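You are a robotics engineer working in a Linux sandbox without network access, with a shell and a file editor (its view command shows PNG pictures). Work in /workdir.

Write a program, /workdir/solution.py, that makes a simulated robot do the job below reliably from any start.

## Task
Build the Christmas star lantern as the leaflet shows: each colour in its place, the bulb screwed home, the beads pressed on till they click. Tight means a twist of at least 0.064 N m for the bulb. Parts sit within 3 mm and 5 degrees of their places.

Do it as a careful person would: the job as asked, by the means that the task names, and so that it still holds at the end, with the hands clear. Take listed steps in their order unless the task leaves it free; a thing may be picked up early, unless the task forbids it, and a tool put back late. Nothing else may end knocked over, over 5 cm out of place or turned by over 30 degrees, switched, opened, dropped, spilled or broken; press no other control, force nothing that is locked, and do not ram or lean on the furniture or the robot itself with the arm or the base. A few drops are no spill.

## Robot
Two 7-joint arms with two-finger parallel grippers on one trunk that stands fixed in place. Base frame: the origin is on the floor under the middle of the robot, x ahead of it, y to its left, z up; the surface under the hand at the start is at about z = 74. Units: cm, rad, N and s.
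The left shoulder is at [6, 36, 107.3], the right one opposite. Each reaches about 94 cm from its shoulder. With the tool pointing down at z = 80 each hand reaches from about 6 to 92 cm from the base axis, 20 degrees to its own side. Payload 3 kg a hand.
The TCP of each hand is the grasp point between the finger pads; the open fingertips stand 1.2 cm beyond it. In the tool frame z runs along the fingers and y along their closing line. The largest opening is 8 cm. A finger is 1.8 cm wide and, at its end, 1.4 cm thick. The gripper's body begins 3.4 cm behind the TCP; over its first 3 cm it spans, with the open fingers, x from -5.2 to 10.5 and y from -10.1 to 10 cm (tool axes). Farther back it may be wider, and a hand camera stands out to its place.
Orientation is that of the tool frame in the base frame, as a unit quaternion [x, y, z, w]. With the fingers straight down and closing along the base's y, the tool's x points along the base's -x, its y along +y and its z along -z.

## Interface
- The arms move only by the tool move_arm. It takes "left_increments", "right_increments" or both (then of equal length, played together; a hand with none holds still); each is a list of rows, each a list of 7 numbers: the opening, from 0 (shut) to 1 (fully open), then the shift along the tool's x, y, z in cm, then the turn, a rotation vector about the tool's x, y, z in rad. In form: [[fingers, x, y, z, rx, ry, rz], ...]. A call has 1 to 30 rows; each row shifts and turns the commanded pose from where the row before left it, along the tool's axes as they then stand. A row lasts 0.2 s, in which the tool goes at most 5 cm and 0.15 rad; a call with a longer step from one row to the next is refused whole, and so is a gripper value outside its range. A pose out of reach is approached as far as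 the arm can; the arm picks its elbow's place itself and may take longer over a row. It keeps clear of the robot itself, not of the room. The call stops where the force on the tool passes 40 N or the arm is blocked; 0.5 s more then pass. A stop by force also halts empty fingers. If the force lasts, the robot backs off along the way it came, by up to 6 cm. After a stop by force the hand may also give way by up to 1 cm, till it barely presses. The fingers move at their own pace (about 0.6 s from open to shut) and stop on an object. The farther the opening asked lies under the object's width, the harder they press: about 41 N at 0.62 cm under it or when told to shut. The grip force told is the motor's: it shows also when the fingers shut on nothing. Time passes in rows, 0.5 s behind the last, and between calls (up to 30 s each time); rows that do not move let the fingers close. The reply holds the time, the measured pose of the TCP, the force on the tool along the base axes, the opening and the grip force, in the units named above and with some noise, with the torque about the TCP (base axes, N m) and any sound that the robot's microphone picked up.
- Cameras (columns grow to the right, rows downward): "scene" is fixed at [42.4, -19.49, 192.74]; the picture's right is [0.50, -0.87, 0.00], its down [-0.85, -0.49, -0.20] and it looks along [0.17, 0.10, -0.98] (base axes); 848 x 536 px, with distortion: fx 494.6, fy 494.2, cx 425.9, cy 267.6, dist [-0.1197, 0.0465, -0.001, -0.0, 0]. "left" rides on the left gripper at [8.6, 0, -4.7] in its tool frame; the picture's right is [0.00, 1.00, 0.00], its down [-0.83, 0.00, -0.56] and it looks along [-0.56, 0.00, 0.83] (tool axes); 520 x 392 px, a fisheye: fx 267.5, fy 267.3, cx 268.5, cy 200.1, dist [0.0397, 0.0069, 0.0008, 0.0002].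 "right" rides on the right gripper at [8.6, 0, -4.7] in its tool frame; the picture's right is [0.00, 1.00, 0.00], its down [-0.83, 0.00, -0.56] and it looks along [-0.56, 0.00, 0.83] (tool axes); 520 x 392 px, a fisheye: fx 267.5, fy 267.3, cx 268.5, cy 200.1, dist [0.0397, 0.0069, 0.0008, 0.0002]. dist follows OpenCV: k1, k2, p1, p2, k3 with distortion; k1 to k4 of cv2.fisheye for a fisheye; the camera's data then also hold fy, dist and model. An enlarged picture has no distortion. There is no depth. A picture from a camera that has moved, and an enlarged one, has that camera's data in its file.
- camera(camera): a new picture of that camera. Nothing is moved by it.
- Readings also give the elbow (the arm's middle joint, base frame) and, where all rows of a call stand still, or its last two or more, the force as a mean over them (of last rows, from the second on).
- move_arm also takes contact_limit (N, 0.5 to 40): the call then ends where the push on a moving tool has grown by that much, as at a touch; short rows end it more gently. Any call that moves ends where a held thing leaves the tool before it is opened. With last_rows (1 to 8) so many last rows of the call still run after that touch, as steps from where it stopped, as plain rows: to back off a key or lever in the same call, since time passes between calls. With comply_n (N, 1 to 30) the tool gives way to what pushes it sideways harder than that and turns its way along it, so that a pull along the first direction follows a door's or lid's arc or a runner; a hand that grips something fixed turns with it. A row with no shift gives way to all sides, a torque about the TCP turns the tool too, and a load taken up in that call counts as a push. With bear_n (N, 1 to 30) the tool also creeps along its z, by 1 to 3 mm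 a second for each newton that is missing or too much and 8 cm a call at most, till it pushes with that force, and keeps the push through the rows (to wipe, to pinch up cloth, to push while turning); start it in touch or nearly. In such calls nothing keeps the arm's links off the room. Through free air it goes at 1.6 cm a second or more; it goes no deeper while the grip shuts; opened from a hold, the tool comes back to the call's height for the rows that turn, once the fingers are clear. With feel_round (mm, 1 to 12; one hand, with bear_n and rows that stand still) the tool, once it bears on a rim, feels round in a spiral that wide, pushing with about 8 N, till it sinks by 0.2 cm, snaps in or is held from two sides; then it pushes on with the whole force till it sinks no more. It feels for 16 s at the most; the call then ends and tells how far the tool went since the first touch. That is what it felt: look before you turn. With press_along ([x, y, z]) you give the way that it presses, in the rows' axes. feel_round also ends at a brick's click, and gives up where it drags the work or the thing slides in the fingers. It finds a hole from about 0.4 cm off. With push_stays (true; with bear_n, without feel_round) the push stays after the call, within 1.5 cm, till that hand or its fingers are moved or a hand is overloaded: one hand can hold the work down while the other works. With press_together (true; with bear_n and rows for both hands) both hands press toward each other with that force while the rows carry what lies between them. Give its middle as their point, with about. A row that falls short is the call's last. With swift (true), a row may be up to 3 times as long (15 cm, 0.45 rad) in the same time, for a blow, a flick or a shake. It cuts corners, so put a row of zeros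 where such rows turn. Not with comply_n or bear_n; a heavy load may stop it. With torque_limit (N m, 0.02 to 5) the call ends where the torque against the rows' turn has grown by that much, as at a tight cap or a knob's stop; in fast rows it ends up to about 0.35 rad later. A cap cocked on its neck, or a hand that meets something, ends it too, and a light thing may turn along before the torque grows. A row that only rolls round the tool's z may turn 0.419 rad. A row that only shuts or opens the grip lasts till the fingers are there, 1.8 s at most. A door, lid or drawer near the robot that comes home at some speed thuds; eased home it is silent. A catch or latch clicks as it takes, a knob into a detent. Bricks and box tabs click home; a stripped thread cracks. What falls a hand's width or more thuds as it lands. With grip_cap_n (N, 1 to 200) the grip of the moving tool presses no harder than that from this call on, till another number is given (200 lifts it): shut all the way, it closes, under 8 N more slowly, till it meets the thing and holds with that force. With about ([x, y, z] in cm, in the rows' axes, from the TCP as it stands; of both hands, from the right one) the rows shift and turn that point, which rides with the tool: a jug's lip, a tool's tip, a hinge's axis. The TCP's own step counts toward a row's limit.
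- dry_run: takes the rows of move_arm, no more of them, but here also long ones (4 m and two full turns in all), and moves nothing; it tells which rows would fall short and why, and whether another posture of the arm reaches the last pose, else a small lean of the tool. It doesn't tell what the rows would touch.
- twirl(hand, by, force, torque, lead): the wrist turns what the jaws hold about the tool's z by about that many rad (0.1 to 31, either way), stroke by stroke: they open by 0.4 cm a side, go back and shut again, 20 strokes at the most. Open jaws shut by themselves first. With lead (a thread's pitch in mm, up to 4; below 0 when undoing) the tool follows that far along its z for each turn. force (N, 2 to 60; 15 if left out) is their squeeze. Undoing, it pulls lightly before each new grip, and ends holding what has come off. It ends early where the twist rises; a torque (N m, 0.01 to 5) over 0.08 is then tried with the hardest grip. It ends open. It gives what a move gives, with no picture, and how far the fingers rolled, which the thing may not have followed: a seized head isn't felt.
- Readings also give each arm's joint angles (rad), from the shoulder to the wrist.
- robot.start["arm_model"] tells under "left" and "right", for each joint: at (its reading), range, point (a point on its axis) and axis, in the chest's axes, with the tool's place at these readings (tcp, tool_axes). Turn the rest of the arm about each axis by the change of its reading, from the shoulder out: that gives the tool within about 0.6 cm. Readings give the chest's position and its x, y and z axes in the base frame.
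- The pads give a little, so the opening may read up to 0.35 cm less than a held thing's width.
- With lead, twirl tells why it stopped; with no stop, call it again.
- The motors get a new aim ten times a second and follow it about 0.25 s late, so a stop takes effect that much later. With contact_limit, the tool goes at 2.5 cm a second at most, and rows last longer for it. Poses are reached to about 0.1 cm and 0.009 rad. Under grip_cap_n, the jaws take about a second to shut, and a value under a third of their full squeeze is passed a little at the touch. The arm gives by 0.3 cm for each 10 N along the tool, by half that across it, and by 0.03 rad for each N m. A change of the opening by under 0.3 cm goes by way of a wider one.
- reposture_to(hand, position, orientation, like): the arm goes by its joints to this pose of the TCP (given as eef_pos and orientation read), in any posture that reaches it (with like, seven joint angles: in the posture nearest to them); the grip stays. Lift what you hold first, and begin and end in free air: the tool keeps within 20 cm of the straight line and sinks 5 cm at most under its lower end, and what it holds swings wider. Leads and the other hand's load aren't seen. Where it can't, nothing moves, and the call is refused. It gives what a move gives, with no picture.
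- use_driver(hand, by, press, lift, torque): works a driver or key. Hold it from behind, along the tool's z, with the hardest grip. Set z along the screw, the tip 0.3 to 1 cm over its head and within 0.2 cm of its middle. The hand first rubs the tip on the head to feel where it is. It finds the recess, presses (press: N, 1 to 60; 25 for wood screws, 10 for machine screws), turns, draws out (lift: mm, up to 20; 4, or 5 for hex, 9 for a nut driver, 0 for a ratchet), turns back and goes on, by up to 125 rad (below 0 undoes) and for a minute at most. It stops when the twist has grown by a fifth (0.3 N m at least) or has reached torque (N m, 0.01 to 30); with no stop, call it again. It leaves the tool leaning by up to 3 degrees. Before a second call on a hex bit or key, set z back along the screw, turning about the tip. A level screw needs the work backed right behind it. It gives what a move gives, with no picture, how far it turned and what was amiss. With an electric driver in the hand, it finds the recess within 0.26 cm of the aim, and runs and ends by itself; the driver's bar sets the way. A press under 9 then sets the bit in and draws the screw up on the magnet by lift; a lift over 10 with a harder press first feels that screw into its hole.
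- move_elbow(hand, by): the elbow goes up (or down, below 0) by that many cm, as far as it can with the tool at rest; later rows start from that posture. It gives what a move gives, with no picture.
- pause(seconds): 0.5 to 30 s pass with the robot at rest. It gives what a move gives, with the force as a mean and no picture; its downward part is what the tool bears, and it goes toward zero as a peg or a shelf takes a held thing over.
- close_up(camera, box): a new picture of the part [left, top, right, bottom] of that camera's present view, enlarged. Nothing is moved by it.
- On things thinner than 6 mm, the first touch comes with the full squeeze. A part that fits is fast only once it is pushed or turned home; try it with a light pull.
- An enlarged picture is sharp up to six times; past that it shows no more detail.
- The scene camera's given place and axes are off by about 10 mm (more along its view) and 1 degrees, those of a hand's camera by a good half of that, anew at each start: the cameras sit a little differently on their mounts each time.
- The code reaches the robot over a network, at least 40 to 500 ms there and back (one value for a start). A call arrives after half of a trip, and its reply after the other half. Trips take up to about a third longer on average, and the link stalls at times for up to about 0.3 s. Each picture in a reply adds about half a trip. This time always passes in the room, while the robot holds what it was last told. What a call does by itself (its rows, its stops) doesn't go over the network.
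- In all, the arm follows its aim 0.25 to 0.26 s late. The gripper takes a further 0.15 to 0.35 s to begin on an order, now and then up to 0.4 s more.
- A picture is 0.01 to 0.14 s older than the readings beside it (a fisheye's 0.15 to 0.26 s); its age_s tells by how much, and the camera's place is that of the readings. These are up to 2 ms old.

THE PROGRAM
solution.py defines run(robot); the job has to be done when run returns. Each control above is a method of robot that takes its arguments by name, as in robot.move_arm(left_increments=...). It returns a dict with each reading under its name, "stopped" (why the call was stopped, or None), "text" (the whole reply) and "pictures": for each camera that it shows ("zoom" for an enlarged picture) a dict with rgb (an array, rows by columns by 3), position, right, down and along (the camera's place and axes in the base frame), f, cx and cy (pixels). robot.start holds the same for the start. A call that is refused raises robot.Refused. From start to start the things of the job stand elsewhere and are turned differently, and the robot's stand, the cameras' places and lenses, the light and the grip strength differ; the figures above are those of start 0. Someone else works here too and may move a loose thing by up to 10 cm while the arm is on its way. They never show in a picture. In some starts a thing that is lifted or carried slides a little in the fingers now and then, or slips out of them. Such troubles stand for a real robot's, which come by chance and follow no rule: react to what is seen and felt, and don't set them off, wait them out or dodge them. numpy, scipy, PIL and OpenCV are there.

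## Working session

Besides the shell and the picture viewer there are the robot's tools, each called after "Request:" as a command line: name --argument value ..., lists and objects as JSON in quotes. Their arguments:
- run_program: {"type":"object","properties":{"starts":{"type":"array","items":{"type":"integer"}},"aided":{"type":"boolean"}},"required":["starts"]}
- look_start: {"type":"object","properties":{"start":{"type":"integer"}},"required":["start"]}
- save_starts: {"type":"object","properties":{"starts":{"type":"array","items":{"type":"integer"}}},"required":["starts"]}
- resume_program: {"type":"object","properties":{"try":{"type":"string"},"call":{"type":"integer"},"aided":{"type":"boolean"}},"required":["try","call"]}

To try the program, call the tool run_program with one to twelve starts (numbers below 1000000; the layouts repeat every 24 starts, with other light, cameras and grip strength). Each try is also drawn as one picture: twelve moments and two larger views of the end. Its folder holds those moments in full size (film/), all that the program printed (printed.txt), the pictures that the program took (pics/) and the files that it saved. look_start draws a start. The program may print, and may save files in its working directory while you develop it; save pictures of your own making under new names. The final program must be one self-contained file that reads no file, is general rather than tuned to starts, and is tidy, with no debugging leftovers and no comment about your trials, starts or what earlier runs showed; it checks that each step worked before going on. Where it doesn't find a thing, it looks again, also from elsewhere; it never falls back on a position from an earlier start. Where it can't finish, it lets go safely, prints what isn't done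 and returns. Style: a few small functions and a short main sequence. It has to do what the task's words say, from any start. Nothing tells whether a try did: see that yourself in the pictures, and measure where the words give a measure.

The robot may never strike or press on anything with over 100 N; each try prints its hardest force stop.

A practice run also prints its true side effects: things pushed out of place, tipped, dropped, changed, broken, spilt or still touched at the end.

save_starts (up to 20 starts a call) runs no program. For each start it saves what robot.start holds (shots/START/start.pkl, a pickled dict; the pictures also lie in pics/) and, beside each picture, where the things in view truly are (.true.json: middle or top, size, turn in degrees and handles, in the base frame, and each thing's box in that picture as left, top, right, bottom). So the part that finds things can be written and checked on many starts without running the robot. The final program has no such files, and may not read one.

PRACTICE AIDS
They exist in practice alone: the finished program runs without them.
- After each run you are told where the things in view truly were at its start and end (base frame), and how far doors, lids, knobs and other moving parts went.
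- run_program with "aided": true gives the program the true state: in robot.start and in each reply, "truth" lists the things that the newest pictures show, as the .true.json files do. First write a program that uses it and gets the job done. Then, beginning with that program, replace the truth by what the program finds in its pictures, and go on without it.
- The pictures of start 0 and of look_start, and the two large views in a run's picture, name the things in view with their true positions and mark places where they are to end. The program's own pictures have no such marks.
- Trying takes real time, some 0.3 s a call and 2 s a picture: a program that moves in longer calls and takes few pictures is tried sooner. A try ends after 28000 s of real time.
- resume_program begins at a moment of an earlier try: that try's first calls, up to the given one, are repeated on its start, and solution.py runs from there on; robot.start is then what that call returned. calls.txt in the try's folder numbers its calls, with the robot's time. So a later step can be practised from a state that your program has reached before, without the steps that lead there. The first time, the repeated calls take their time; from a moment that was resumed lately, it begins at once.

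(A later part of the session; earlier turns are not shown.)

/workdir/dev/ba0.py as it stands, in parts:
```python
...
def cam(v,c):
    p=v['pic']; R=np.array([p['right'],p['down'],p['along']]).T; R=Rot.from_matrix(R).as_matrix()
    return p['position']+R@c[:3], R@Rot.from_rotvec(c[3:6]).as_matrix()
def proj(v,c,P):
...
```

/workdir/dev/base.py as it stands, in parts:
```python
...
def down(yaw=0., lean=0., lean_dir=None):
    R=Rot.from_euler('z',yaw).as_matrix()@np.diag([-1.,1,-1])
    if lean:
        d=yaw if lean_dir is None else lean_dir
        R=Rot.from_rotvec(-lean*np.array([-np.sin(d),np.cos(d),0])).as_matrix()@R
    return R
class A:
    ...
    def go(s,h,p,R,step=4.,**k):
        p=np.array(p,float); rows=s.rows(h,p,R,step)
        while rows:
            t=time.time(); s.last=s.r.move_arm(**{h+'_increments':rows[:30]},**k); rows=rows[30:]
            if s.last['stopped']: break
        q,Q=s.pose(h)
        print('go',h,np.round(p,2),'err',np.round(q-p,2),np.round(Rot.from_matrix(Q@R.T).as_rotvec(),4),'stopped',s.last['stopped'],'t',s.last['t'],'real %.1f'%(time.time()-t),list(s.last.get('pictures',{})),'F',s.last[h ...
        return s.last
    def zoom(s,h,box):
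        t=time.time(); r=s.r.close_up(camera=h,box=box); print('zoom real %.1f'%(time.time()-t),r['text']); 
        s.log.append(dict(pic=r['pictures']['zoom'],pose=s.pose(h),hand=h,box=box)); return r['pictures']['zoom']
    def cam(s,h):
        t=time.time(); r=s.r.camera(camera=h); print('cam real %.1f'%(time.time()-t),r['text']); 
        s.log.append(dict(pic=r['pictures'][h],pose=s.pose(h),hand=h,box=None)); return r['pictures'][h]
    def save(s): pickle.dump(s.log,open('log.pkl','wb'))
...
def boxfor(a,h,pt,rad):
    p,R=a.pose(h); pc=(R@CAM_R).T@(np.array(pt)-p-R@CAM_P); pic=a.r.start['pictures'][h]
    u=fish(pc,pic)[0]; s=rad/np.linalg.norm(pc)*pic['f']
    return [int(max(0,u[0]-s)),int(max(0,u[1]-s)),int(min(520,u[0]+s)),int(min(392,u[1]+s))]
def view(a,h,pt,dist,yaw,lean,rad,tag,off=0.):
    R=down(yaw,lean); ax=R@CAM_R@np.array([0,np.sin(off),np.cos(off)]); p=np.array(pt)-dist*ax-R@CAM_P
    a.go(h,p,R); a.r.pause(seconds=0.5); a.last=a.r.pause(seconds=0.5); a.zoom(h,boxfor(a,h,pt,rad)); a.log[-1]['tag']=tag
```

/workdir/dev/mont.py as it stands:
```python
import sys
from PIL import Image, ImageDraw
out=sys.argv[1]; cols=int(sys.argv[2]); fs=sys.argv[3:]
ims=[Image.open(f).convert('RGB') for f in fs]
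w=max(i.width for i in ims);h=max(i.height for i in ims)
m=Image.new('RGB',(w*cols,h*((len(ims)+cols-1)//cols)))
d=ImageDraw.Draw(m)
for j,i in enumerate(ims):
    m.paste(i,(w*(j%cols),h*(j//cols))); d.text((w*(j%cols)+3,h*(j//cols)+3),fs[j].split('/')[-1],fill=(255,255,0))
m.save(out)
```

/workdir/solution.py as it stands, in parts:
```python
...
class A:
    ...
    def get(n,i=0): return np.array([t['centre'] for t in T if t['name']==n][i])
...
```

```bash
cd /workdir; cat > dev/eng.py <<'E'
import numpy as np, cv2
from scipy.spatial import ConvexHull
from scipy.spatial.transform import Rotation as Rot
from scipy.ndimage import gaussian_filter1d, maximum_filter1d

def pose(p=(0,0,0), yaw=0., R=None):
    T=np.eye(4); T[:3,3]=p
    T[:3,:3]=Rot.from_euler('z',yaw).as_matrix() if R is None else R
    return T
def twist(d): return pose(d[:3],R=Rot.from_rotvec(d[3:6]).as_matrix())
def apply(T,P): return np.asarray(P,float)@T[:3,:3].T+T[:3,3]
inv=np.linalg.inv
def polar(r,a,z=0.):
    r,a,z=np.broadcast_arrays(r,a,z); return np.stack([r*np.cos(a),r*np.sin(a),z],-1)
def circle(r,z,c=(0,0),n=32): return polar(r,np.arange(n)*2*np.pi/n,z)+[c[0],c[1],0]

class Shape:
    def __init__(s,step): s.step=step; s.lines=[]; s.rounds=[]; s.solids=[]; s.cnt=[]
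    def path(s,pts,closed=False,wire=0.):
        pts=np.array(pts,float)
        if closed: pts=np.r_[pts,pts[:1]]
        for a,b in zip(pts[:-1],pts[1:]):
            l=np.linalg.norm(b-a); n=max(1,int(l/s.step))
            if s.fixed is not None: n=s.fixed[len(s.cnt)]
            s.cnt.append(n)
            for t in (np.arange(n)+.5)/n: s.lines.append([*(a+t*(b-a)),*((b-a)/l),wire])
    fixed=None
    def solid(s,pts): s.solids.append(np.unique(ConvexHull(pts).equations.round(5),axis=0))
    def lathe(s,prof,c=(0,0),n=32):
        s.rounds.append(np.concatenate([circle(r,z,c,n) for r,z in prof])); s.solid(np.concatenate([circle(r,z,c,12) for r,z in prof]))

class View:
    def __init__(s,pic,mount=np.eye(4)):
        s.raw=pose(pic['position'],R=Rot.from_matrix(np.array([pic['right'],pic['down'],pic['along']]).T).as_matrix())
        s.T=s.raw@mount; s.pic=pic; s.f=pic['f']; s.c=np.array([pic['cx'],pic['cy']])
        lab=cv2.cvtColor(pic['rgb'].astype(np.float32)/255,cv2.COLOR_RGB2Lab)*np.float32([1,1.5,1.5])
        lab=cv2.GaussianBlur(lab,(0,0),.8)
        s.gx=cv2.Sobel(lab,-1,1,0)/8; s.gy=cv2.Sobel(lab,-1,0,1)/8
    def pix(s,Q): return Q[...,:2]/Q[...,2:]*s.f+s.c
    def project(s,P): return s.pix(apply(inv(s.T),P))

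def hidden(P,eye,solids,eps=.04):
    out=np.zeros(len(P),bool)
    for q in solids:
        a=P@q[:,:3].T+q[:,3]+eps; b=q[:,:3]@eye+q[:,3]+eps
        t=a/(a-b+1e-12)
        out|=np.where(a>b,t,0).max(1).clip(0)<np.where(a>b,1,t).min(1).clip(None,1)
    return out

def outline(shape,T,view,others=()):
    """Visible edge samples in the shape's frame: rows of point, tangent, wire radius; ids."""
    E=[np.array(shape.lines).reshape(-1,7)]; ids=[(-1,i,0,0) for i in range(len(E[0]))]
    for j,V in enumerate(shape.rounds):
        h=cv2.convexHull(view.project(apply(T,V)).astype(np.float32),returnPoints=False)[:,0]
        for i,k in zip(h,np.roll(h,1)):
            a,b=V[i],V[k]; l=np.linalg.norm(b-a); n=max(1,int(l/shape.step))
            for t in (np.arange(n)+.5)/n: E.append([[*(a+t*(b-a)),*((b-a)/l),0]]); ids.append((j,i,k,t))
    E=np.concatenate(E); ids=np.array(ids); W=apply(T,E[:,:3]); u=view.project(W)
    ok=(u>3).all(1)&(u<np.array(view.pic['rgb'].shape[1::-1])-4).all(1)
    for sh,S in [(shape,T),*others]:
        I=inv(S); ok&=~hidden(apply(I,W),apply(I,view.T[:3,3]),sh.solids)
    return E[ok],ids[ok]

def profiles(view,T,E,span):
    Q=apply(inv(view.T)@T,E[:,:3]); u=view.pix(Q)
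    t=view.pix(apply(inv(view.T)@T,E[:,:3]+.01*E[:,3:6]))-u; t/=np.linalg.norm(t,axis=1)[:,None]+1e-12
    n=np.c_[-t[:,1],t[:,0]]; s=np.arange(-span,span+1.); hw=E[:,6]*view.f/Q[:,2]
    def edge(shift):
        m=(u[:,None]+(s+shift[:,None])[...,None]*n[:,None]).astype(np.float32); gx=gy=0
        for k in (-1.5,0,1.5):
            mm=m+np.float32(k*t[:,None]); gx=gx+cv2.remap(view.gx,mm,None,cv2.INTER_LINEAR)/3; gy=gy+cv2.remap(view.gy,mm,None,cv2.INTER_LINEAR)/3
        dn=((gx*n[:,None,:1]+gy*n[:,None,1:])**2).sum(2); dt=((gx*t[:,None,:1]+gy*t[:,None,1:])**2).sum(2)
        return np.sqrt(np.maximum(dn-3*dt,0))
    g=np.sqrt(edge(hw)*edge(-hw))
    return u,n,g

def peaks(g,k=4):
    a,b,c=g[:,:-2],g[:,1:-1],g[:,2:]; v=np.where((b>a)&(b>=c),b,0)
    i=np.argsort(-v,axis=1)[:,:k]; tk=lambda x:np.take_along_axis(x,i,1)
    off=i+1-(g.shape[1]-1)/2+(.5*tk(a-c)/np.minimum(tk(a-2*b+c),-1e-6)).clip(-.5,.5)
    v=tk(v); return off,v**2/(v**2+1.)*(v/(v.max(1,keepdims=True)+1e-6))**.5

def refine(J,off,st,x,prior,sigmas,x0=None):
    for s in sigmas:
        r=off-(J@x)[:,None]; w=st*np.exp(-.5*(r/s)**2); tot=w.sum(1); m=(w*off).sum(1)/(tot+1e-9); w=tot/(tot+.15)/s**2
        x=np.linalg.solve((J.T*w)@J+np.diag(prior**-2.),J.T@(w*m)-(0 if x0 is None else x0/prior**2))
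    r=off-(J@x)[:,None]
    return x,(st*np.exp(-.5*(r/1.2)**2)).max(1)

def draw(view,T,E,col=(0,255,0),img=None):
    img=view.pic['rgb'].copy() if img is None else img
    for u in view.project(apply(T,E[:,:3])): cv2.circle(img,tuple((u*16).astype(int)),14,col,-1,cv2.LINE_AA,4)
    return img
E
cat > dev/dims.py <<'E'
import sys; sys.path.insert(0,'dev')
from eng import *
import pickle,glob,json
np.set_printoptions(precision=3,suppress=True,linewidth=150)
L=pickle.load(open('runs/005_start6/log.pkl','rb'))
A5=np.arange(5)*2*np.pi/5
def knob(s,d,z0,top): s.lathe([(d['kr'],z0),(d['kr'],top-d['kc']),(d['kt'],top)]); s.path(circle(d['kt'],top,n=12),True)
def pane(s,d,rim,spokes,h,hk):
    top=np.c_[rim,np.full(len(rim),h)]; s.path(top,True,d['w'])
    for i in spokes: s.path([top[i],top[i]+(1-.7/np.hypot(*rim[i]))*(np.array([0,0,hk])-top[i])],wire=d['w2'])
    s.solid(np.r_[top,top*[1,1,0],[[0,0,hk-.05]]]); knob(s,d,h,d['top'])
def point(s,d):
    pane(s,d,np.array([[d['p_tip'],0],[-d['p_back'],d['p_half']],[-d['p_back'],-d['p_half']]]),range(3),d['h'],d['p_hk'])
    s.path([[d['pb_tip'],0,0],[-d['pb_back'],d['pb_half'],0],[-d['pb_back'],-d['pb_half'],0]],True)
def fan(s,d):
    def rim(ap,R,a): return np.r_[[[ap-d['f_r'],0]],polar(R,np.linspace(-a,a,7))[:,:2]-[d['f_r'],0]]
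    pane(s,d,rim(d['f_ap'],d['f_R'],d['f_a']),[0,1,3,5,7],d['h'],d['f_hk'])
    s.path(np.c_[rim(d['fb_ap'],d['fb_R'],d['fb_a']),np.zeros(8)],True)
def dome(s,d):
    lo,mid,up=polar(d['d_rb'],A5,0),polar(d['d_r'],A5,d['d_h']),polar(d['d_r2'],A5,d['d_h2'])
    s.path(lo,True); s.path(mid,True,d['w3'])
    for i in range(5): s.path([mid[i],up[i]],wire=d['w3'])
    s.solid(np.r_[lo,mid*[.99,.99,1],up-[0,0,.05]]); s.lathe([(d['dkr'],d['d_h2']),(d['dkr'],d['d_top']-d['kc']),(d['dkt'],d['d_top'])]); s.path(circle(d['dkt'],d['d_top'],n=12),True)
def ringsolid(s,a,b,h):
    for k in range(24): s.solid(np.array([polar(r,(k+e)*np.pi/12,z) for r in (a+.05,b) for e in (0,1) for z in (0,h)]))
def hoop(s,d):
    s.path(circle(d['h_in'],d['h_h'],n=96),True); s.path(circle(d['h_out'],d['h_h'],n=96),True)
    for k in range(30):
        if k%6: s.path(circle(d['dot'],d['h_h']+d['dot_z'],polar(d['dot_R'],k*np.pi/15),12),True)
        else: s.path(circle(d['hole'],d['h_h'],polar(d['hole_R'],k*np.pi/15),12),True)
def frame(s,d):
    s.path(circle(d['r_in'],d['r_h'],n=96),True); s.path(circle(d['r_out'],d['r_h'],n=96),True); ringsolid(s,d['r_in'],d['r_out'],d['r_h'])
    s.path(circle(d['r_in2'],d['floor'],n=96),True)
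    for a in A5:
        c=polar(d['pin_R'],a); s.lathe([(d['pin_r'],d['r_h']),(d['pin_r'],d['pin_h']-.15),(d['pin_r']-.12,d['pin_h'])],c,16)
        for p,q in [(polar(d['tip'],a),polar(d['inner'],a+np.pi/5)),(polar(d['inner'],a-np.pi/5),polar(d['tip'],a)),(polar(d['inner'],a-np.pi/5),polar(d['inner'],a+np.pi/5))]:
            t=(q-p)/np.linalg.norm(q-p); n=np.array([-t[1],t[0],0])*d['rib_w']; z=np.array([0,0,1.])
            sec=[n+z*d['floor'],n+z*d['rib_s'],z*d['rib_h'],-n+z*d['rib_s'],-n+z*d['floor']]
            s.solid(np.array([e+c for e in (p,q) for c in sec]))
            for c in sec: s.path([p+.7*t+c,q-.7*t+c])
    s.lathe([(d['s_r'],d['floor']),(d['s_r'],d['s_h']-d['s_c']),(d['s_r']-d['s_c'],d['s_h'])]); s.path(circle(d['s_in'],d['s_h']-d['s_c2'],n=24),True); s.solids.pop()
def bulb(s,d):
    s.lathe([(d['b_r0'],d['b_z0']),(d['b_r1'],d['b_z1']),(d['b_r'],d['b_z2']),(d['b_r'],d['b_z3']),(d['b_r4'],d['b_z4']),(d['b_r5'],d['b_z5']),(.01,d['b_top'])]); s.lathe([(d['b_s'],.1),(d['b_s'],d['b_z0'])])
def bead(s,d):
    s.lathe([(d['e_r'],0),(d['e_r'],d['e_h'])]); s.lathe([(d['e_r1'],d['e_h']),(d['e_r2'],d['e_h2']),(d['e_r3'],d['e_top'])])
def refl(s,d):
    s.lathe([(d['m_r'],0),(d['m_r'],d['m_h'])],n=48); s.solids.pop(); s.path(circle(d['m_r'],d['m_h'],n=48),True); s.path(circle(d['m_in'],d['m_h'],n=48),True); s.path(circle(d['m_hole'],d['m_hz'],n=32),True)
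D=dict(kr=.65,kc=.35,kt=.3,top=2.9,w=.05,w2=.04,w3=.05,h=1.2,p_tip=3.75,p_back=1.62,p_half=2.62,p_hk=1.4,pb_tip=3.9,pb_back=1.68,pb_half=2.72,
 f_r=7.9,f_ap=5.7,f_R=10.3,f_a=.59,f_hk=1.4,fb_ap=5.65,fb_R=10.4,fb_a=.595,
 d_rb=4.9,d_r=4.9,d_h=2.6,d_r2=1.1,d_h2=5.6,d_top=7.5,dkr=.65,dkt=.3,h_in=9.6,h_out=12.2,h_h=.85,dot=.85,dot_z=.02,dot_R=11.,hole=.36,hole_R=11.3,
 r_in=10.5,r_in2=10.6,r_out=12.2,r_h=2.3,floor=.4,pin_R=11.3,pin_r=.3,pin_h=4.15,tip=10.5,inner=5.25,rib_w=.15,rib_s=1.,rib_h=1.25,s_r=1.15,s_h=2.05,s_c=.1,s_in=.68,s_c2=.1,
 b_r0=.65,b_z0=1.05,b_r1=1.05,b_z1=1.6,b_r=1.4,b_z2=2.3,b_z3=3.1,b_r4=1.1,b_z4=3.6,b_r5=.55,b_z5=3.93,b_top=4.,b_s=.63,e_r=.8,e_h=1.15,e_r1=.72,e_r2=.68,e_h2=1.5,e_r3=.27,e_top=1.7,m_r=2.6,m_h=1.3,m_in=2.4,m_hole=1.25,m_hz=.3,
 c0=-.28,c1=.19,c2=.34,c3=.0087,c4=.0064,c5=.0066,z=74.05,fs=0.)
for n,v in dict(frame=(67.05,-19.56,-.102),hoop=(67.5,-50.7,.5),dome=(65.39,-51.93,0),point=(46.11,-33.65,-.085),fan=(56.37,1.99,-.354),bulb=(54.7,16.1,0),bead=(50.94,-9.69,0),refl=(47.3,32.9,0)).items():
    D[n+'_x'],D[n+'_y'],D[n+'_a']=v
try: D.update(json.load(open('dev/dims.json')))
except Exception: pass
def tag(v): return {'socket':'frame','pin':'frame'}.get(v['tag'],v['tag'])
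for v in L: v['view']=View(v['pic'])
def build(n,d,fixed=None):
    s=Shape({'frame':.7,'hoop':.8}.get(n,.25)); s.fixed=fixed; globals()[n](s,d); return s
def opose(n,d): return pose([d[n+'_x'],d[n+'_y'],d['z']],d[n+'_a'])
def mount(d): return twist([d[f'c{i}'] for i in range(6)])
def pts(s,ids):
    Ln=np.array(s.lines).reshape(-1,7); return np.array([Ln[int(i)] if j<0 else [*(s.rounds[int(j)][int(i)]*(1-t)+t*s.rounds[int(j)][int(k)]),0,0,0,0] for j,i,k,t in ids])
class Spy(dict):
    def __getitem__(s,k): s.used.add(k); return dict.__getitem__(s,k)
def step(names,free,span,sig,show=False):
    rows=[];O=[];S=[];who=[]
    keys=[k for k in D if free(k)]
    for n in names:
        sp=Spy(D); sp.used=set(); s=build(n,sp); alts={}
        for k in keys:
            if k in sp.used: d=dict(D); d[k]+=1e-3; alts[k]=build(n,d,s.cnt)
        for vi,v in enumerate(L):
            if tag(v)!=n: continue
            w=v['view']; w.T=w.raw@mount(D); w.f=v['pic']['f']*(1+D['fs']); T=opose(n,D); E,ids=outline(s,T,w); u,nn,g=profiles(w,T,E,span); off,st=peaks(g)
            J=np.zeros((len(E),len(keys)))
            for j,k in enumerate(keys):
                if not(k in alts or k.startswith(n+'_') or k in('z','fs') or k[0]=='c'): continue
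                d=dict(D); d[k]+=1e-3; P=pts(alts[k],ids)[:,:3] if k in alts else E[:,:3]
                Q=apply(inv(w.raw@mount(d))@opose(n,d),P)
                J[:,j]=((Q[:,:2]/Q[:,2:]*v['pic']['f']*(1+d['fs'])+w.c-u)*nn).sum(1)/1e-3
            rows.append(J);O.append(off);S.append(st);who+= [vi]*len(E)
            if show: cv2.imwrite(f'/tmp/ov_{vi:02d}.png',draw(w,T,E)[...,::-1])
    J=np.concatenate(rows); x,q=refine(J,np.concatenate(O),np.concatenate(S),np.zeros(len(keys)),np.full(len(keys),.1),sig)
    for k,dx in zip(keys,x): D[k]+=float(dx)
    who=np.array(who); print(names,np.round([q[who==i].mean() for i in np.unique(who)],2))
if __name__=='__main__':
    allN=['frame','hoop','dome','point','fan','bulb','bead','refl']
    if len(sys.argv)>1:
      for n,rng in (('hoop',np.pi*.4),('dome',np.pi*.4)):
        s=build(n,D); best=[]
        for a in np.arange(0,rng,.02):
            D[n+'_a']=a; sc=0
            for v in L:
                if tag(v)==n:
                    w=v['view']; w.T=w.raw@mount(D); T=opose(n,D); E,_=outline(s,T,w); sc+=np.minimum(profiles(w,T,E,3)[2].max(1),3).mean()
            best.append((sc,a))
        D[n+'_a']=float(max(best)[1]); print(n,max(best))
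      for it in range(3): step(allN,lambda k:k[0]!='c' and k not in('z','fs'),14,[6,6,5,5,4,3,3,2,2])
    for it in range(4): step(allN,lambda k:k!='fs',8,[3,3,2,2,1.5,1.5,1,1,1],it==3)
    json.dump(D,open('dev/dims.json','w')); print({k:round(v,3) for k,v in D.items()})
E
time python3 dev/dims.py init; python3 dev/mont.py /tmp/m.png 4 /tmp/ov_{00,07,10,15,19,23,24,28,31,35,39,40}.png
```

```text
hoop (np.float64(17.95909593672151), np.float64(0.22))
dome (np.float64(10.952654278781807), np.float64(0.1))
['frame', 'hoop', 'dome', 'point', 'fan', 'bulb', 'bead', 'refl'] [0.94 0.95 0.92 0.94 0.95 0.95 0.76 0.72 0.68 0.81 0.64 0.63 0.67 0.6  0.68 0.65 0.27 0.52 0.58 0.35 0.4  0.29 0.37 0.3  0.8  0.7  0.77 0.72 0.79
 0.69 0.8  0.77 0.59 0.59 0.66 0.33 0.53 0.58 0.69 0.53 0.61 0.67 0.79 0.53]
['frame', 'hoop', 'dome', 'point', 'fan', 'bulb', 'bead', 'refl'] [0.95 0.95 0.93 0.94 0.96 0.95 0.78 0.73 0.69 0.81 0.75 0.69 0.7  0.62 0.62 0.73 0.3  0.63 0.69 0.51 0.42 0.38 0.46 0.45 0.8  0.74 0.79 0.73 0.78
 0.71 0.81 0.77 0.65 0.67 0.65 0.42 0.57 0.59 0.84 0.53 0.62 0.67 0.79 0.52]
['frame', 'hoop', 'dome', 'point', 'fan', 'bulb', 'bead', 'refl'] [0.95 0.95 0.93 0.94 0.96 0.95 0.79 0.73 0.68 0.82 0.75 0.72 0.71 0.63 0.61 0.74 0.31 0.68 0.71 0.55 0.39 0.37 0.44 0.45 0.8  0.74 0.79 0.74 0.78
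 0.72 0.81 0.78 0.7  0.68 0.67 0.49 0.54 0.56 0.85 0.5  0.62 0.67 0.79 0.52]
['frame', 'hoop', 'dome', 'point', 'fan', 'bulb', 'bead', 'refl'] [0.97 0.97 0.96 0.96 0.97 0.97 0.81 0.78 0.81 0.87 0.79 0.78 0.76 0.73 0.69 0.77 0.34 0.57 0.86 0.66 0.47 0.65 0.58 0.57 0.81 0.78 0.78 0.78 0.83
 0.76 0.86 0.81 0.74 0.72 0.67 0.52 0.73 0.69 0.88 0.67 0.8  0.71 0.82 0.56]
['frame', 'hoop', 'dome', 'point', 'fan', 'bulb', 'bead', 'refl'] [0.97 0.97 0.96 0.96 0.97 0.97 0.81 0.78 0.81 0.87 0.79 0.78 0.76 0.72 0.67 0.75 0.31 0.59 0.85 0.69 0.5  0.66 0.59 0.62 0.82 0.78 0.78 0.75 0.83
 0.75 0.86 0.81 0.75 0.74 0.64 0.56 0.79 0.71 0.9  0.7  0.8  0.71 0.82 0.56]
['frame', 'hoop', 'dome', 'point', 'fan', 'bulb', 'bead', 'refl'] [0.97 0.97 0.96 0.96 0.97 0.97 0.81 0.77 0.81 0.87 0.78 0.78 0.76 0.72 0.67 0.75 0.3  0.57 0.83 0.7  0.52 0.67 0.66 0.63 0.82 0.78 0.78 0.76 0.83
 0.77 0.86 0.8  0.75 0.73 0.63 0.53 0.79 0.71 0.9  0.69 0.8  0.7  0.82 0.56]
['frame', 'hoop', 'dome', 'point', 'fan', 'bulb', 'bead', 'refl'] [0.97 0.97 0.96 0.96 0.97 0.97 0.81 0.77 0.81 0.87 0.78 0.78 0.77 0.72 0.67 0.75 0.31 0.57 0.83 0.7  0.52 0.67 0.68 0.62 0.82 0.78 0.78 0.76 0.83
 0.76 0.86 0.8  0.76 0.73 0.63 0.53 0.79 0.71 0.9  0.69 0.8  0.71 0.81 0.56]
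{'kr': 0.64, 'kc': 0.343, 'kt': 0.307, 'top': 3.002, 'w': 0.05, 'w2': 0.04, 'w3': 0.05, 'h': 1.228, 'p_tip': 3.743, 'p_back': 1.606, 'p_half': 2.594, 'p_hk': 1.512, 'pb_tip': 3.861, 'pb_back': 1.669, 'pb_half': 2.709, 'f_r': 7.799, 'f_ap': 5.626, 'f_R': 10.413, 'f_a': 0.58, 'f_hk': 1.493, 'fb_ap': 5.55, 'fb_R': 10.332, 'fb_a': 0.582, 'd_rb': 4.91, 'd_r': 4.911, 'd_h': 2.836, 'd_r2': 1.06, 'd_h2': 6.007, 'd_top': 7.611, 'dkr': 0.633, 'dkt': 0.306, 'h_in': 9.38, 'h_out': 12.237, 'h_h': 0.863, 'dot': 0.882, 'dot_z': 0.024, 'dot_R': 10.818, 'hole': 0.331, 'hole_R': 11.324, 'r_in': 10.509, 'r_in2': 10.497, 'r_out': 12.222, 'r_h': 2.212, 'floor': 0.649, 'pin_R': 11.313, 'pin_r': 0.296, 'pin_h': 4.147, 'tip': 10.537, 'inner': 5.209, 'rib_w': 0.153, 'rib_s': 0.655, 'rib_h': 1.451, 's_r': 1.207, 's_h': 2.283, 's_c': 0.225, 's_in': 0.717, 's_c2': 0.182, 'b_r0': 0.937, 'b_z0': 1.224, 'b_r1': 1.094, 'b_z1': 1.476, 'b_r': 1.375, 'b_z2': 2.068, 'b_z3': 3.174, 'b_r4': 0.931, 'b_z4': 3.799, 'b_r5': 0.391, 'b_z5': 4.016, 'b_top': 4.0, 'b_s': 0.6, 'e_r': 0.802, 'e_h': 1.12, 'e_r1': 0.806, 'e_r2': 0.67, 'e_h2': 1.463, 'e_r3': 0.294, 'e_top': 1.715, 'm_r': 2.606, 'm_h': 1.291, 'm_in': 2.403, 'm_hole': 1.278, 'm_hz': 0.283, 'c0': -0.251, 'c1': 0.184, 'c2': 0.576, 'c3': 0.009, 'c4': 0.006, 'c5': 0.006, 'z': 74.059, 'fs': 0.0, 'frame_x': 67.037, 'frame_y': -19.568, 'frame_a': -0.103, 'hoop_x': 67.539, 'hoop_y': -50.726, 'hoop_a': 0.217, 'dome_x': 65.401, 'dome_y': -51.922, 'dome_a': 0.091, 'point_x': 46.118, 'point_y': -33.636, 'point_a': -0.086, 'fan_x': 56.382, 'fan_y': 2.004, 'fan_a': -0.354, 'bulb_x': 54.687, 'bulb_y': 16.059, 'bulb_a': 0.068, 'bead_x': 50.939, 'bead_y': -9.658, 'bead_a': 0.066, 'refl_x': 47.261, 'refl_y': 32.895, 'refl_a': -0.045}
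real	0m47.272s
user	0m44.155s
sys	0m1.648s
```

View /tmp/m.png

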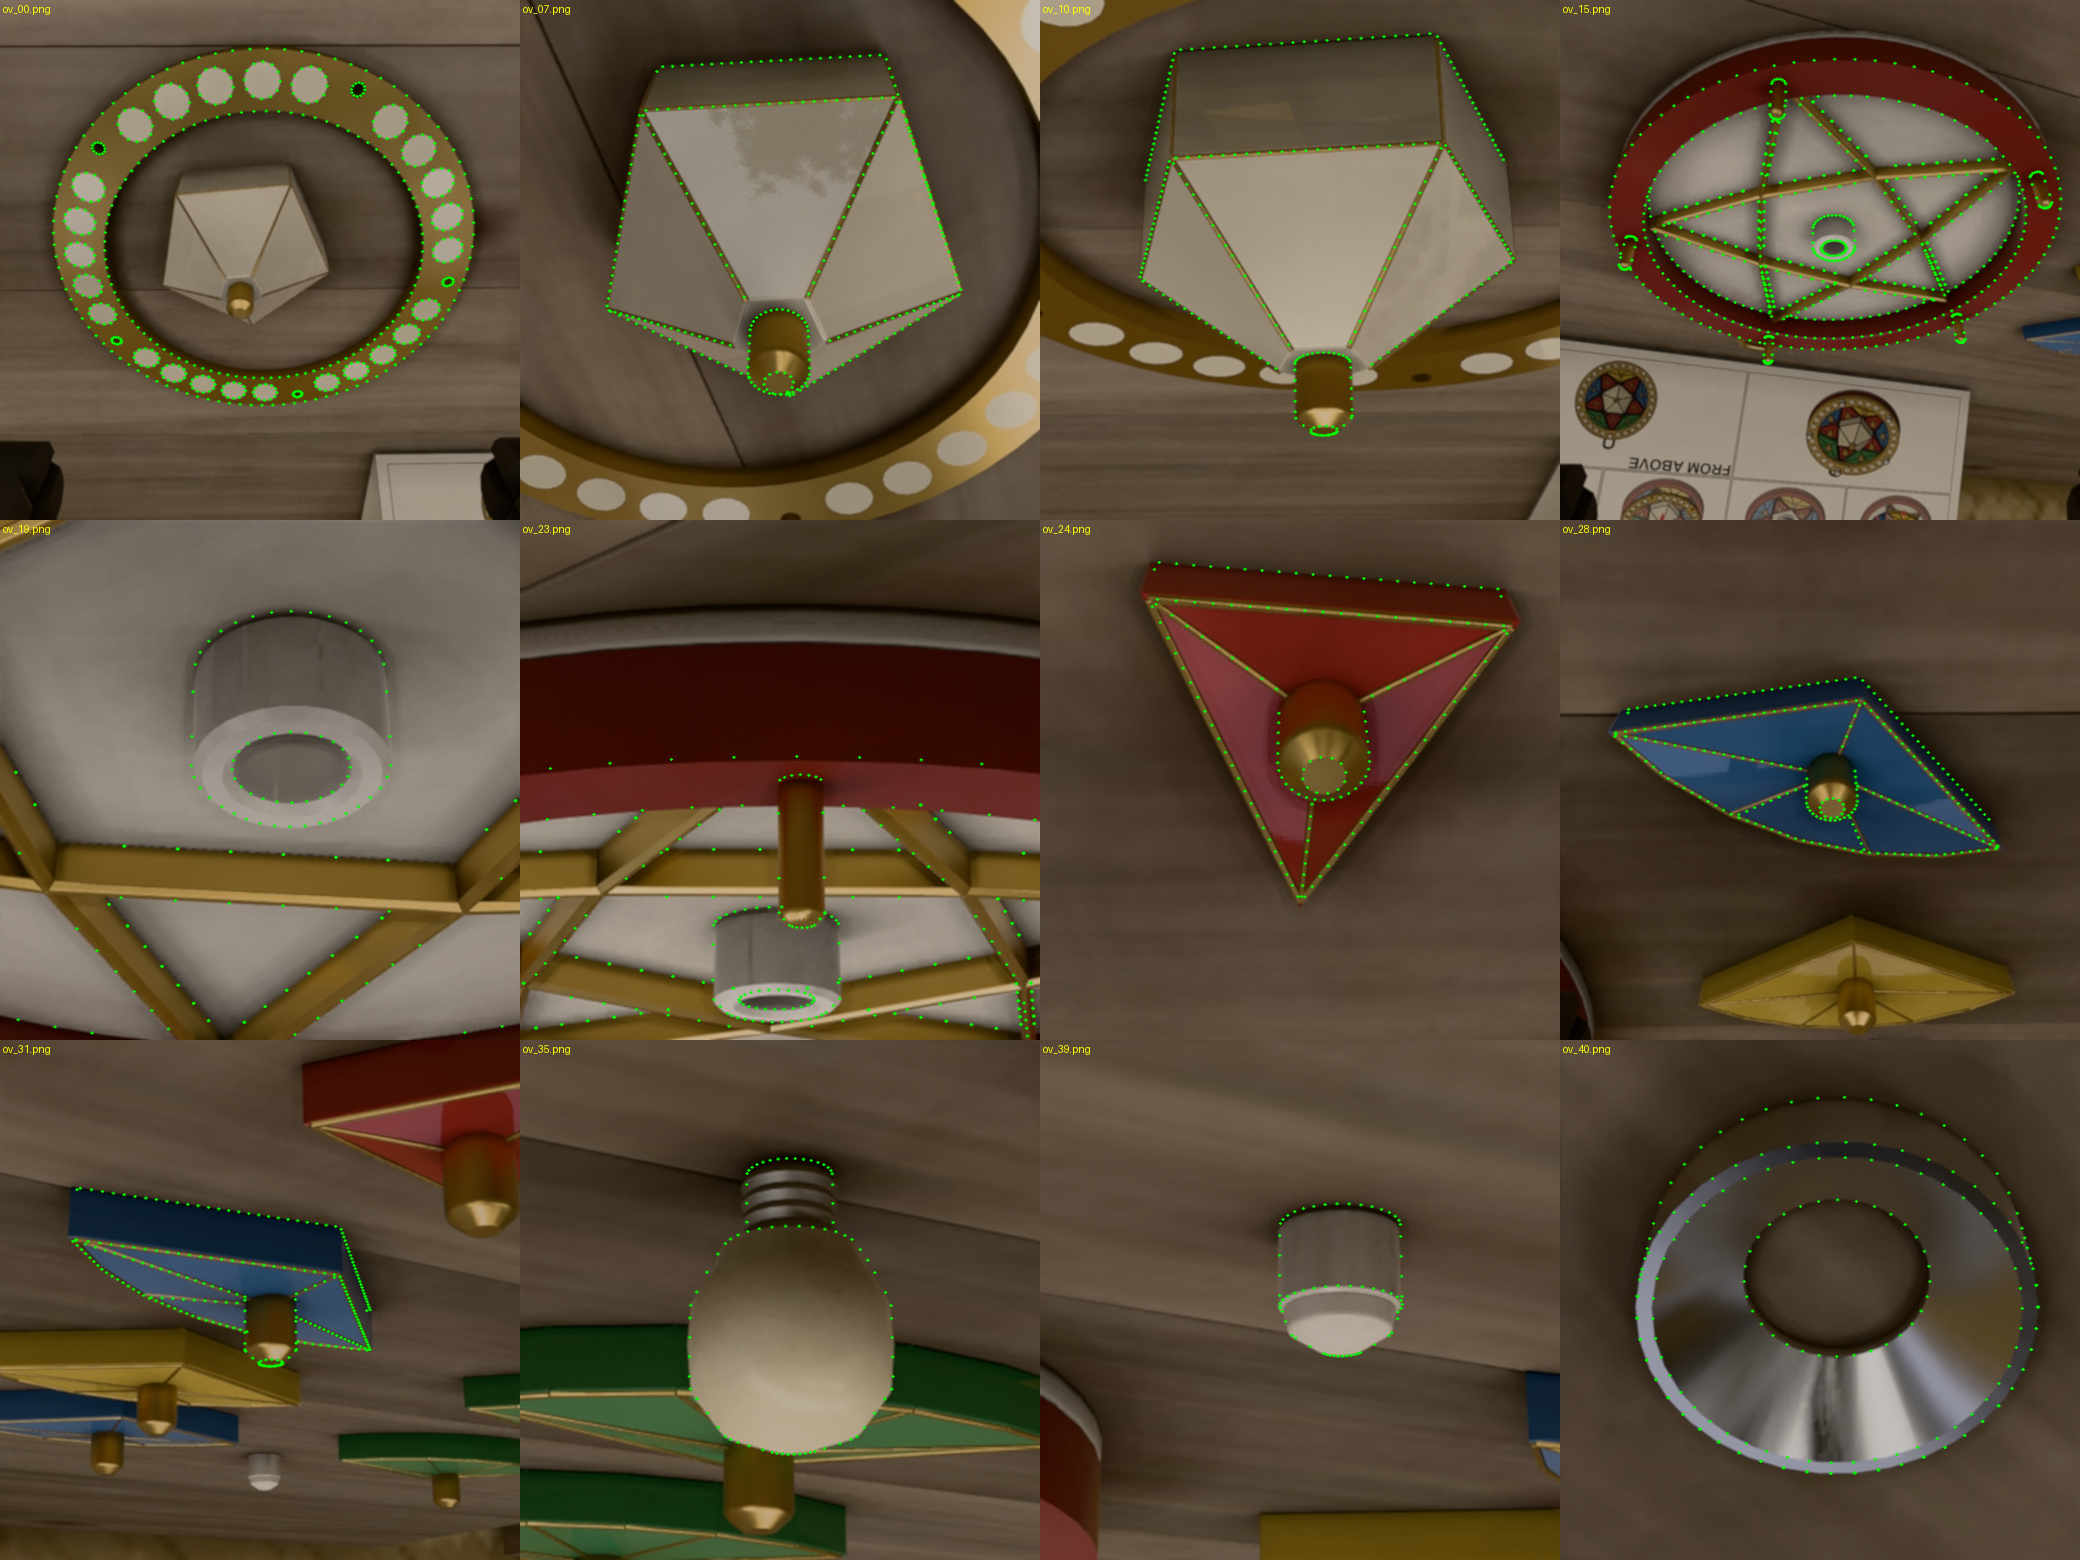

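```bash
cd /workdir; cat > dev/chk.py <<'E'
from dims import *
CAM=None
offs=[]
for v in L:
    T=pose(v['pose'][0],R=v['pose'][1]); X=inv(T)@v['view'].raw; offs.append(np.r_[X[:3,3],Rot.from_matrix(X[:3,:3]).as_rotvec()])
offs=np.array(offs); m=offs.mean(0); print(m,offs.std(0))
for vi,v in enumerate(L):
    n=tag(v); s=build(n,D); w=v['view']; w.T=w.raw@mount(D); T=opose(n,D); E,ids=outline(s,T,w); u,nn,g=profiles(w,T,E,8); off,st=peaks(g)
    x,q=refine(nn,off,st,np.zeros(2),np.full(2,10.),[3,3,2,2,1,1,1]); d=np.linalg.norm(w.T[:3,3]-apply(T,E[:,:3]).mean(0))
    dw=v['pose'][1]@(offs[vi,:3]-m[:3])
    print(vi,n,'imgshift cm',x*d/w.f,'q %.2f'%q.mean(),'raw-tcp in cam',w.T[:3,:3].T@dw,'world',dw, v['pose'][0])
E
cd dev; sed -i "s#'runs/#'/workdir/runs/#; s#'dev/dims.json'#'/workdir/dev/dims.json'#g" dims.py; python3 chk.py
```

```text
[ 8.6   -0.014 -4.789 -0.468 -0.468  1.52 ] [0.038 0.037 0.02  0.001 0.001 0.001]
0 hoop imgshift cm [-0.001  0.004] q 0.97 raw-tcp in cam [-0.036 -0.002 -0.015] world [-0.01  -0.036  0.011] [ 59.15 -50.72  94.65]
1 hoop imgshift cm [-0.001 -0.011] q 0.98 raw-tcp in cam [ 0.037 -0.053 -0.024] world [-0.055 -0.04   0.008] [ 67.16 -52.06  94.05]
2 hoop imgshift cm [-0.02   0.001] q 0.97 raw-tcp in cam [ 0.06   0.023 -0.002] world [-0.057 -0.029  0.007] [ 67.26 -50.52  96.11]
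3 hoop imgshift cm [-0.006 -0.013] q 0.97 raw-tcp in cam [0.027 0.054 0.035] world [-0.005 -0.069 -0.002] [ 65.42 -45.4   94.95]
4 hoop imgshift cm [-0.002  0.009] q 0.97 raw-tcp in cam [0.01  0.086 0.031] world [-0.034 -0.084  0.014] [ 65.51 -45.43  94.96]
5 hoop imgshift cm [-0.001  0.011] q 0.97 raw-tcp in cam [0.01  0.086 0.031] world [-0.034 -0.084  0.014] [ 65.51 -45.43  94.96]
6 dome imgshift cm [0.013 0.002] q 0.84 raw-tcp in cam [0.01  0.086 0.031] world [-0.034 -0.084  0.014] [ 65.51 -45.43  94.96]
7 dome imgshift cm [ 0.002 -0.014] q 0.82 raw-tcp in cam [ 0.034 -0.035 -0.011] world [-0.042 -0.025 -0.01 ] [ 64.36 -54.15  88.75]
8 dome imgshift cm [-0.01  -0.008] q 0.85 raw-tcp in cam [-0.062  0.072  0.008] world [-0.035 -0.082  0.032] [ 64.47 -50.27  88.75]
9 dome imgshift cm [-0.001  0.003] q 0.87 raw-tcp in cam [-0.063 -0.041 -0.013] world [-0.042 -0.063  0.008] [ 68.41 -52.23  88.41]
10 dome imgshift cm [0.016 0.011] q 0.86 raw-tcp in cam [-0.04   0.038  0.007] world [ 0.023 -0.04   0.03 ] [ 48.17 -52.28  91.39]
11 frame imgshift cm [-0.008  0.006] q 0.77 raw-tcp in cam [-0.009 -0.018 -0.01 ] world [-0.021 -0.009 -0.002] [ 60.5  -19.64  95.88]
12 frame imgshift cm [-0.011  0.005] q 0.77 raw-tcp in cam [ 0.055 -0.031 -0.018] world [-0.06  -0.026  0.001] [ 67.47 -25.01  95.26]
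13 frame imgshift cm [-0.017 -0.028] q 0.75 raw-tcp in cam [-0.033  0.007  0.047] world [-0.02  -0.042 -0.035] [ 65.62 -11.92  96.26]
14 frame imgshift cm [0.009 0.011] q 0.68 raw-tcp in cam [-0.026 -0.004  0.015] world [-0.007 -0.026 -0.014] [ 72.39 -18.95  93.52]
15 frame imgshift cm [-0.034  0.01 ] q 0.77 raw-tcp in cam [-0.022  0.018 -0.007] world [ 0.011 -0.02   0.018] [ 52.23 -24.89  94.07]
16 frame imgshift cm [ 0.035 -0.033] q 0.82 raw-tcp in cam [-0.031 -0.027  0.005] world [-0.02  -0.031 -0.019] [ 68.58 -19.84  82.62]
17 frame imgshift cm [-0.001 -0.017] q 0.74 raw-tcp in cam [ 0.028 -0.043 -0.022] world [-0.05  -0.025 -0.006] [ 68.86 -19.49  82.89]
18 frame imgshift cm [-0.007 -0.001] q 0.86 raw-tcp in cam [-0.054 -0.048 -0.011] world [-0.043 -0.059  0.007] [ 72.58 -19.59  78.79]
19 frame imgshift cm [0.013 0.006] q 0.78 raw-tcp in cam [-0.049  0.012  0.004] world [ 0.01  -0.049  0.007] [ 62.01 -19.71  85.36]
20 frame imgshift cm [ 0.003 -0.001] q 0.52 raw-tcp in cam [ 0.018 -0.039  0.021] world [-0.02   0.018 -0.039] [ 58.92 -12.26  83.97]
21 frame imgshift cm [0.009 0.002] q 0.70 raw-tcp in cam [ 0.046 -0.021 -0.032] world [-0.058 -0.005  0.015] [ 58.95 -12.16  83.75]
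22 frame imgshift cm [-0.005  0.008] q 0.71 raw-tcp in cam [-0.049 -0.041  0.015] world [-0.041 -0.049 -0.016] [ 63.19 -12.05  79.41]
23 frame imgshift cm [0.004 0.004] q 0.63 raw-tcp in cam [-0.018  0.043  0.036] world [ 0.025 -0.046  0.026] [48.46 -3.55 86.12]
24 point imgshift cm [-0.006  0.009] q 0.89 raw-tcp in cam [-0.029  0.003  0.013] world [ 0.01  -0.029 -0.009] [ 46.84 -33.69  84.03]
25 point imgshift cm [0.009 0.008] q 0.86 raw-tcp in cam [ 0.044 -0.013 -0.004] world [-0.046 -0.    -0.003] [ 47.22 -33.99  83.89]
26 point imgshift cm [0.    0.001] q 0.78 raw-tcp in cam [ 0.013 -0.013  0.003] world [-0.017  0.005 -0.004] [ 50.57 -31.86  81.24]
27 point imgshift cm [-0.003 -0.008] q 0.80 raw-tcp in cam [ 0.001  0.032 -0.02 ] world [-0.008 -0.004  0.037] [ 33.31 -41.39  85.18]
28 fan imgshift cm [0.005 0.01 ] q 0.86 raw-tcp in cam [-0.046  0.022 -0.016] world [ 0.009 -0.046  0.025] [56.17  2.05 83.91]
29 fan imgshift cm [-0.     0.001] q 0.77 raw-tcp in cam [ 0.041 -0.01  -0.034] world [-0.046 -0.015  0.023] [56.53  1.61 84.08]
30 fan imgshift cm [-0.005 -0.013] q 0.88 raw-tcp in cam [-0.009 -0.058 -0.01 ] world [-0.047 -0.036  0.004] [60.14  3.96 81.1 ]
31 fan imgshift cm [ 0.004 -0.002] q 0.81 raw-tcp in cam [-0.001  0.014 -0.023] world [-0.015 -0.01   0.021] [42.6  -5.75 85.57]
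32 bulb imgshift cm [ 0.003 -0.003] q 0.77 raw-tcp in cam [-0.034  0.002 -0.003] world [ 0.    -0.034  0.004] [54.26 15.98 84.4 ]
33 bulb imgshift cm [0.002 0.002] q 0.74 raw-tcp in cam [ 0.062 -0.017 -0.008] world [-0.065 -0.001 -0.003] [54.69 15.78 84.62]
34 bulb imgshift cm [-0.012 -0.   ] q 0.69 raw-tcp in cam [-0.007 -0.021 -0.018] world [-0.012 -0.023  0.011] [56.84 17.23 82.79]
35 bulb imgshift cm [-0.005  0.004] q 0.54 raw-tcp in cam [-0.007  0.043 -0.006] world [ 0.011 -0.003  0.042] [40.66  8.55 86.06]
36 bead imgshift cm [0.001 0.002] q 0.79 raw-tcp in cam [-0.046 -0.004 -0.013] world [-0.011 -0.046  0.008] [51.56 -9.4  83.28]
37 bead imgshift cm [ 0.    -0.009] q 0.78 raw-tcp in cam [ 0.076 -0.034 -0.006] world [-0.082 -0.01  -0.013] [52.07 -9.99 83.36]
38 bead imgshift cm [0.006 0.   ] q 0.97 raw-tcp in cam [ 0.009 -0.048  0.02 ] world [-0.044 -0.014 -0.025] [55.47 -7.77 80.52]
39 bead imgshift cm [-0.019  0.005] q 0.88 raw-tcp in cam [-0.035  0.038  0.004] world [ 0.031 -0.023  0.034] [ 37.9 -16.9  84.7]
40 refl imgshift cm [-0.007 -0.005] q 0.85 raw-tcp in cam [ 0.025 -0.028 -0.003] world [-0.035 -0.    -0.013] [46.7  32.57 83.65]
41 refl imgshift cm [0.002 0.013] q 0.82 raw-tcp in cam [ 0.024 -0.002 -0.002] world [-0.024  0.001  0.001] [47.43 32.63 83.13]
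42 refl imgshift cm [-0.003 -0.003] q 0.83 raw-tcp in cam [ 0.051 -0.047  0.007] world [-0.055 -0.028 -0.031] [47.65 32.68 83.09]
43 refl imgshift cm [ 0.006 -0.004] q 0.57 raw-tcp in cam [ 0.029  0.022 -0.007] world [-0.025  0.015  0.023] [39.31 19.11 84.78]
```

```bash
cd /workdir/dev; python3 - <<'E'
import json
D=json.load(open('dims.json')); D.update(rib_s=1.2,rib_h=1.42,floor=.62,r_h=2.25,e_r1=.72,kc=.35,b_r0=.65,b_z0=1.05); json.dump(D,open('dims.json','w'))
E
python3 dims.py | tail -2;  python3 mont.py /tmp/m.png 3 /tmp/ov_{16,19,20}.png
```

```text
 0.77 0.87 0.81 0.76 0.72 0.66 0.55 0.52 0.54 0.9  0.52 0.81 0.71 0.81 0.57]
{'kr': 0.64, 'kc': 0.344, 'kt': 0.307, 'top': 3.0, 'w': 0.05, 'w2': 0.04, 'w3': 0.05, 'h': 1.226, 'p_tip': 3.744, 'p_back': 1.605, 'p_half': 2.594, 'p_hk': 1.511, 'pb_tip': 3.87, 'pb_back': 1.668, 'pb_half': 2.708, 'f_r': 7.756, 'f_ap': 5.584, 'f_R': 10.371, 'f_a': 0.582, 'f_hk': 1.494, 'fb_ap': 5.508, 'fb_R': 10.332, 'fb_a': 0.586, 'd_rb': 4.907, 'd_r': 4.909, 'd_h': 2.836, 'd_r2': 1.061, 'd_h2': 6.006, 'd_top': 7.61, 'dkr': 0.633, 'dkt': 0.306, 'h_in': 9.375, 'h_out': 12.231, 'h_h': 0.872, 'dot': 0.881, 'dot_z': 0.023, 'dot_R': 10.813, 'hole': 0.331, 'hole_R': 11.318, 'r_in': 10.506, 'r_in2': 10.503, 'r_out': 12.22, 'r_h': 2.214, 'floor': 0.639, 'pin_R': 11.311, 'pin_r': 0.296, 'pin_h': 4.146, 'tip': 10.519, 'inner': 5.198, 'rib_w': 0.138, 'rib_s': 1.298, 'rib_h': 1.456, 's_r': 1.205, 's_h': 2.289, 's_c': 0.234, 's_in': 0.717, 's_c2': 0.189, 'b_r0': 0.934, 'b_z0': 1.222, 'b_r1': 1.074, 'b_z1': 1.431, 'b_r': 1.374, 'b_z2': 2.062, 'b_z3': 3.168, 'b_r4': 0.928, 'b_z4': 3.799, 'b_r5': 0.313, 'b_z5': 4.037, 'b_top': 4.0, 'b_s': 0.601, 'e_r': 0.796, 'e_h': 1.221, 'e_r1': 0.793, 'e_r2': 0.666, 'e_h2': 1.462, 'e_r3': 0.304, 'e_top': 1.709, 'm_r':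 2.605, 'm_h': 1.291, 'm_in': 2.402, 'm_hole': 1.278, 'm_hz': 0.283, 'c0': -0.244, 'c1': 0.181, 'c2': 0.577, 'c3': 0.009, 'c4': 0.005, 'c5': 0.006, 'z': 74.065, 'fs': 0.0, 'frame_x': 67.035, 'frame_y': -19.565, 'frame_a': -0.103, 'hoop_x': 67.537, 'hoop_y': -50.725, 'hoop_a': 0.217, 'dome_x': 65.401, 'dome_y': -51.923, 'dome_a': 0.091, 'point_x': 46.118, 'point_y': -33.635, 'point_a': -0.086, 'fan_x': 56.382, 'fan_y': 2.004, 'fan_a': -0.354, 'bulb_x': 54.687, 'bulb_y': 16.06, 'bulb_a': 0.001, 'bead_x': 50.941, 'bead_y': -9.656, 'bead_a': 0.063, 'refl_x': 47.261, 'refl_y': 32.894, 'refl_a': -0.044}
```

View /tmp/m.png

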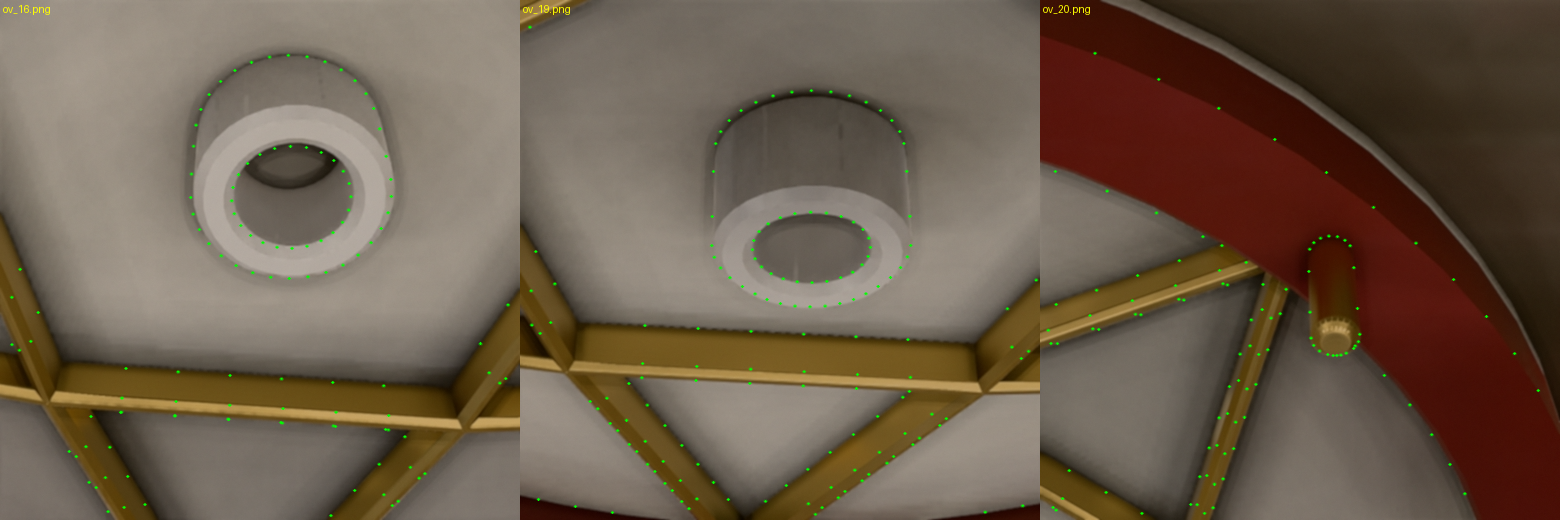

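```bash
cd /workdir; cat dev/base.py - > solution.py <<'E'
def run(robot):
    a=A(robot); T=robot.start['truth']
    F=np.array([t['centre'] for t in T if t['name']=='lantern frame'][0])-[1.5,0,0]
    def still(): a.last=robot.pause(seconds=0.5)
    a.go('right',[58,-62,108],down(0,-.3)); a.cam('right'); a.log[-1]['tag']='survey'
    a.go('left',[58,0,108],down(0,-.3)); a.cam('left'); a.log[-1]['tag']='survey'
    Y=np.arctan2(F[1]-8,F[0]-48)
    view(a,'left',F,38,Y,0.05,15,'frame')
    a.go('left',[58,27,108],down(0,-.3)); a.cam('left'); a.log[-1]['tag']='survey'
    a.go('right',[58,-30,108],down(0,-.3)); a.cam('right'); a.log[-1]['tag']='survey'
    a.zoom('right',boxfor(a,'right',F+[23,-10,3],12)); a.log[-1]['tag']='leaflet'
    for yaw,lean,d in [(0,0.15,31),(1.2,-.35,27),(2.4,0,31)]:
        view(a,'right',F,d,yaw,lean,14,'frame')
    a.save()
    if abs(F[0]-69)<.2 and abs(F[1]+15)<.2:
        a.go('right',[62,-20,90],down(1.))
        a.go('right',[66,-20,85],down(0.))
        for d in [0,0,0,.02,.02,.02,.02,-.02,-.02,-.02,-.02,.05,.05,-.05,-.05,.1,.1,-.1,-.1,.3,0,-.3,0,1,0,-1,0]:
            r=robot.move_arm(right_increments=[[1,d,d,0,0,0,0]]); print('step',d,r['right_eef_pos'],r['right_orientation'],r['t'])
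        for i in range(4): r=robot.pause(seconds=1); print('pause',r['right_eef_pos'])
E
```

```text
(no output)
```

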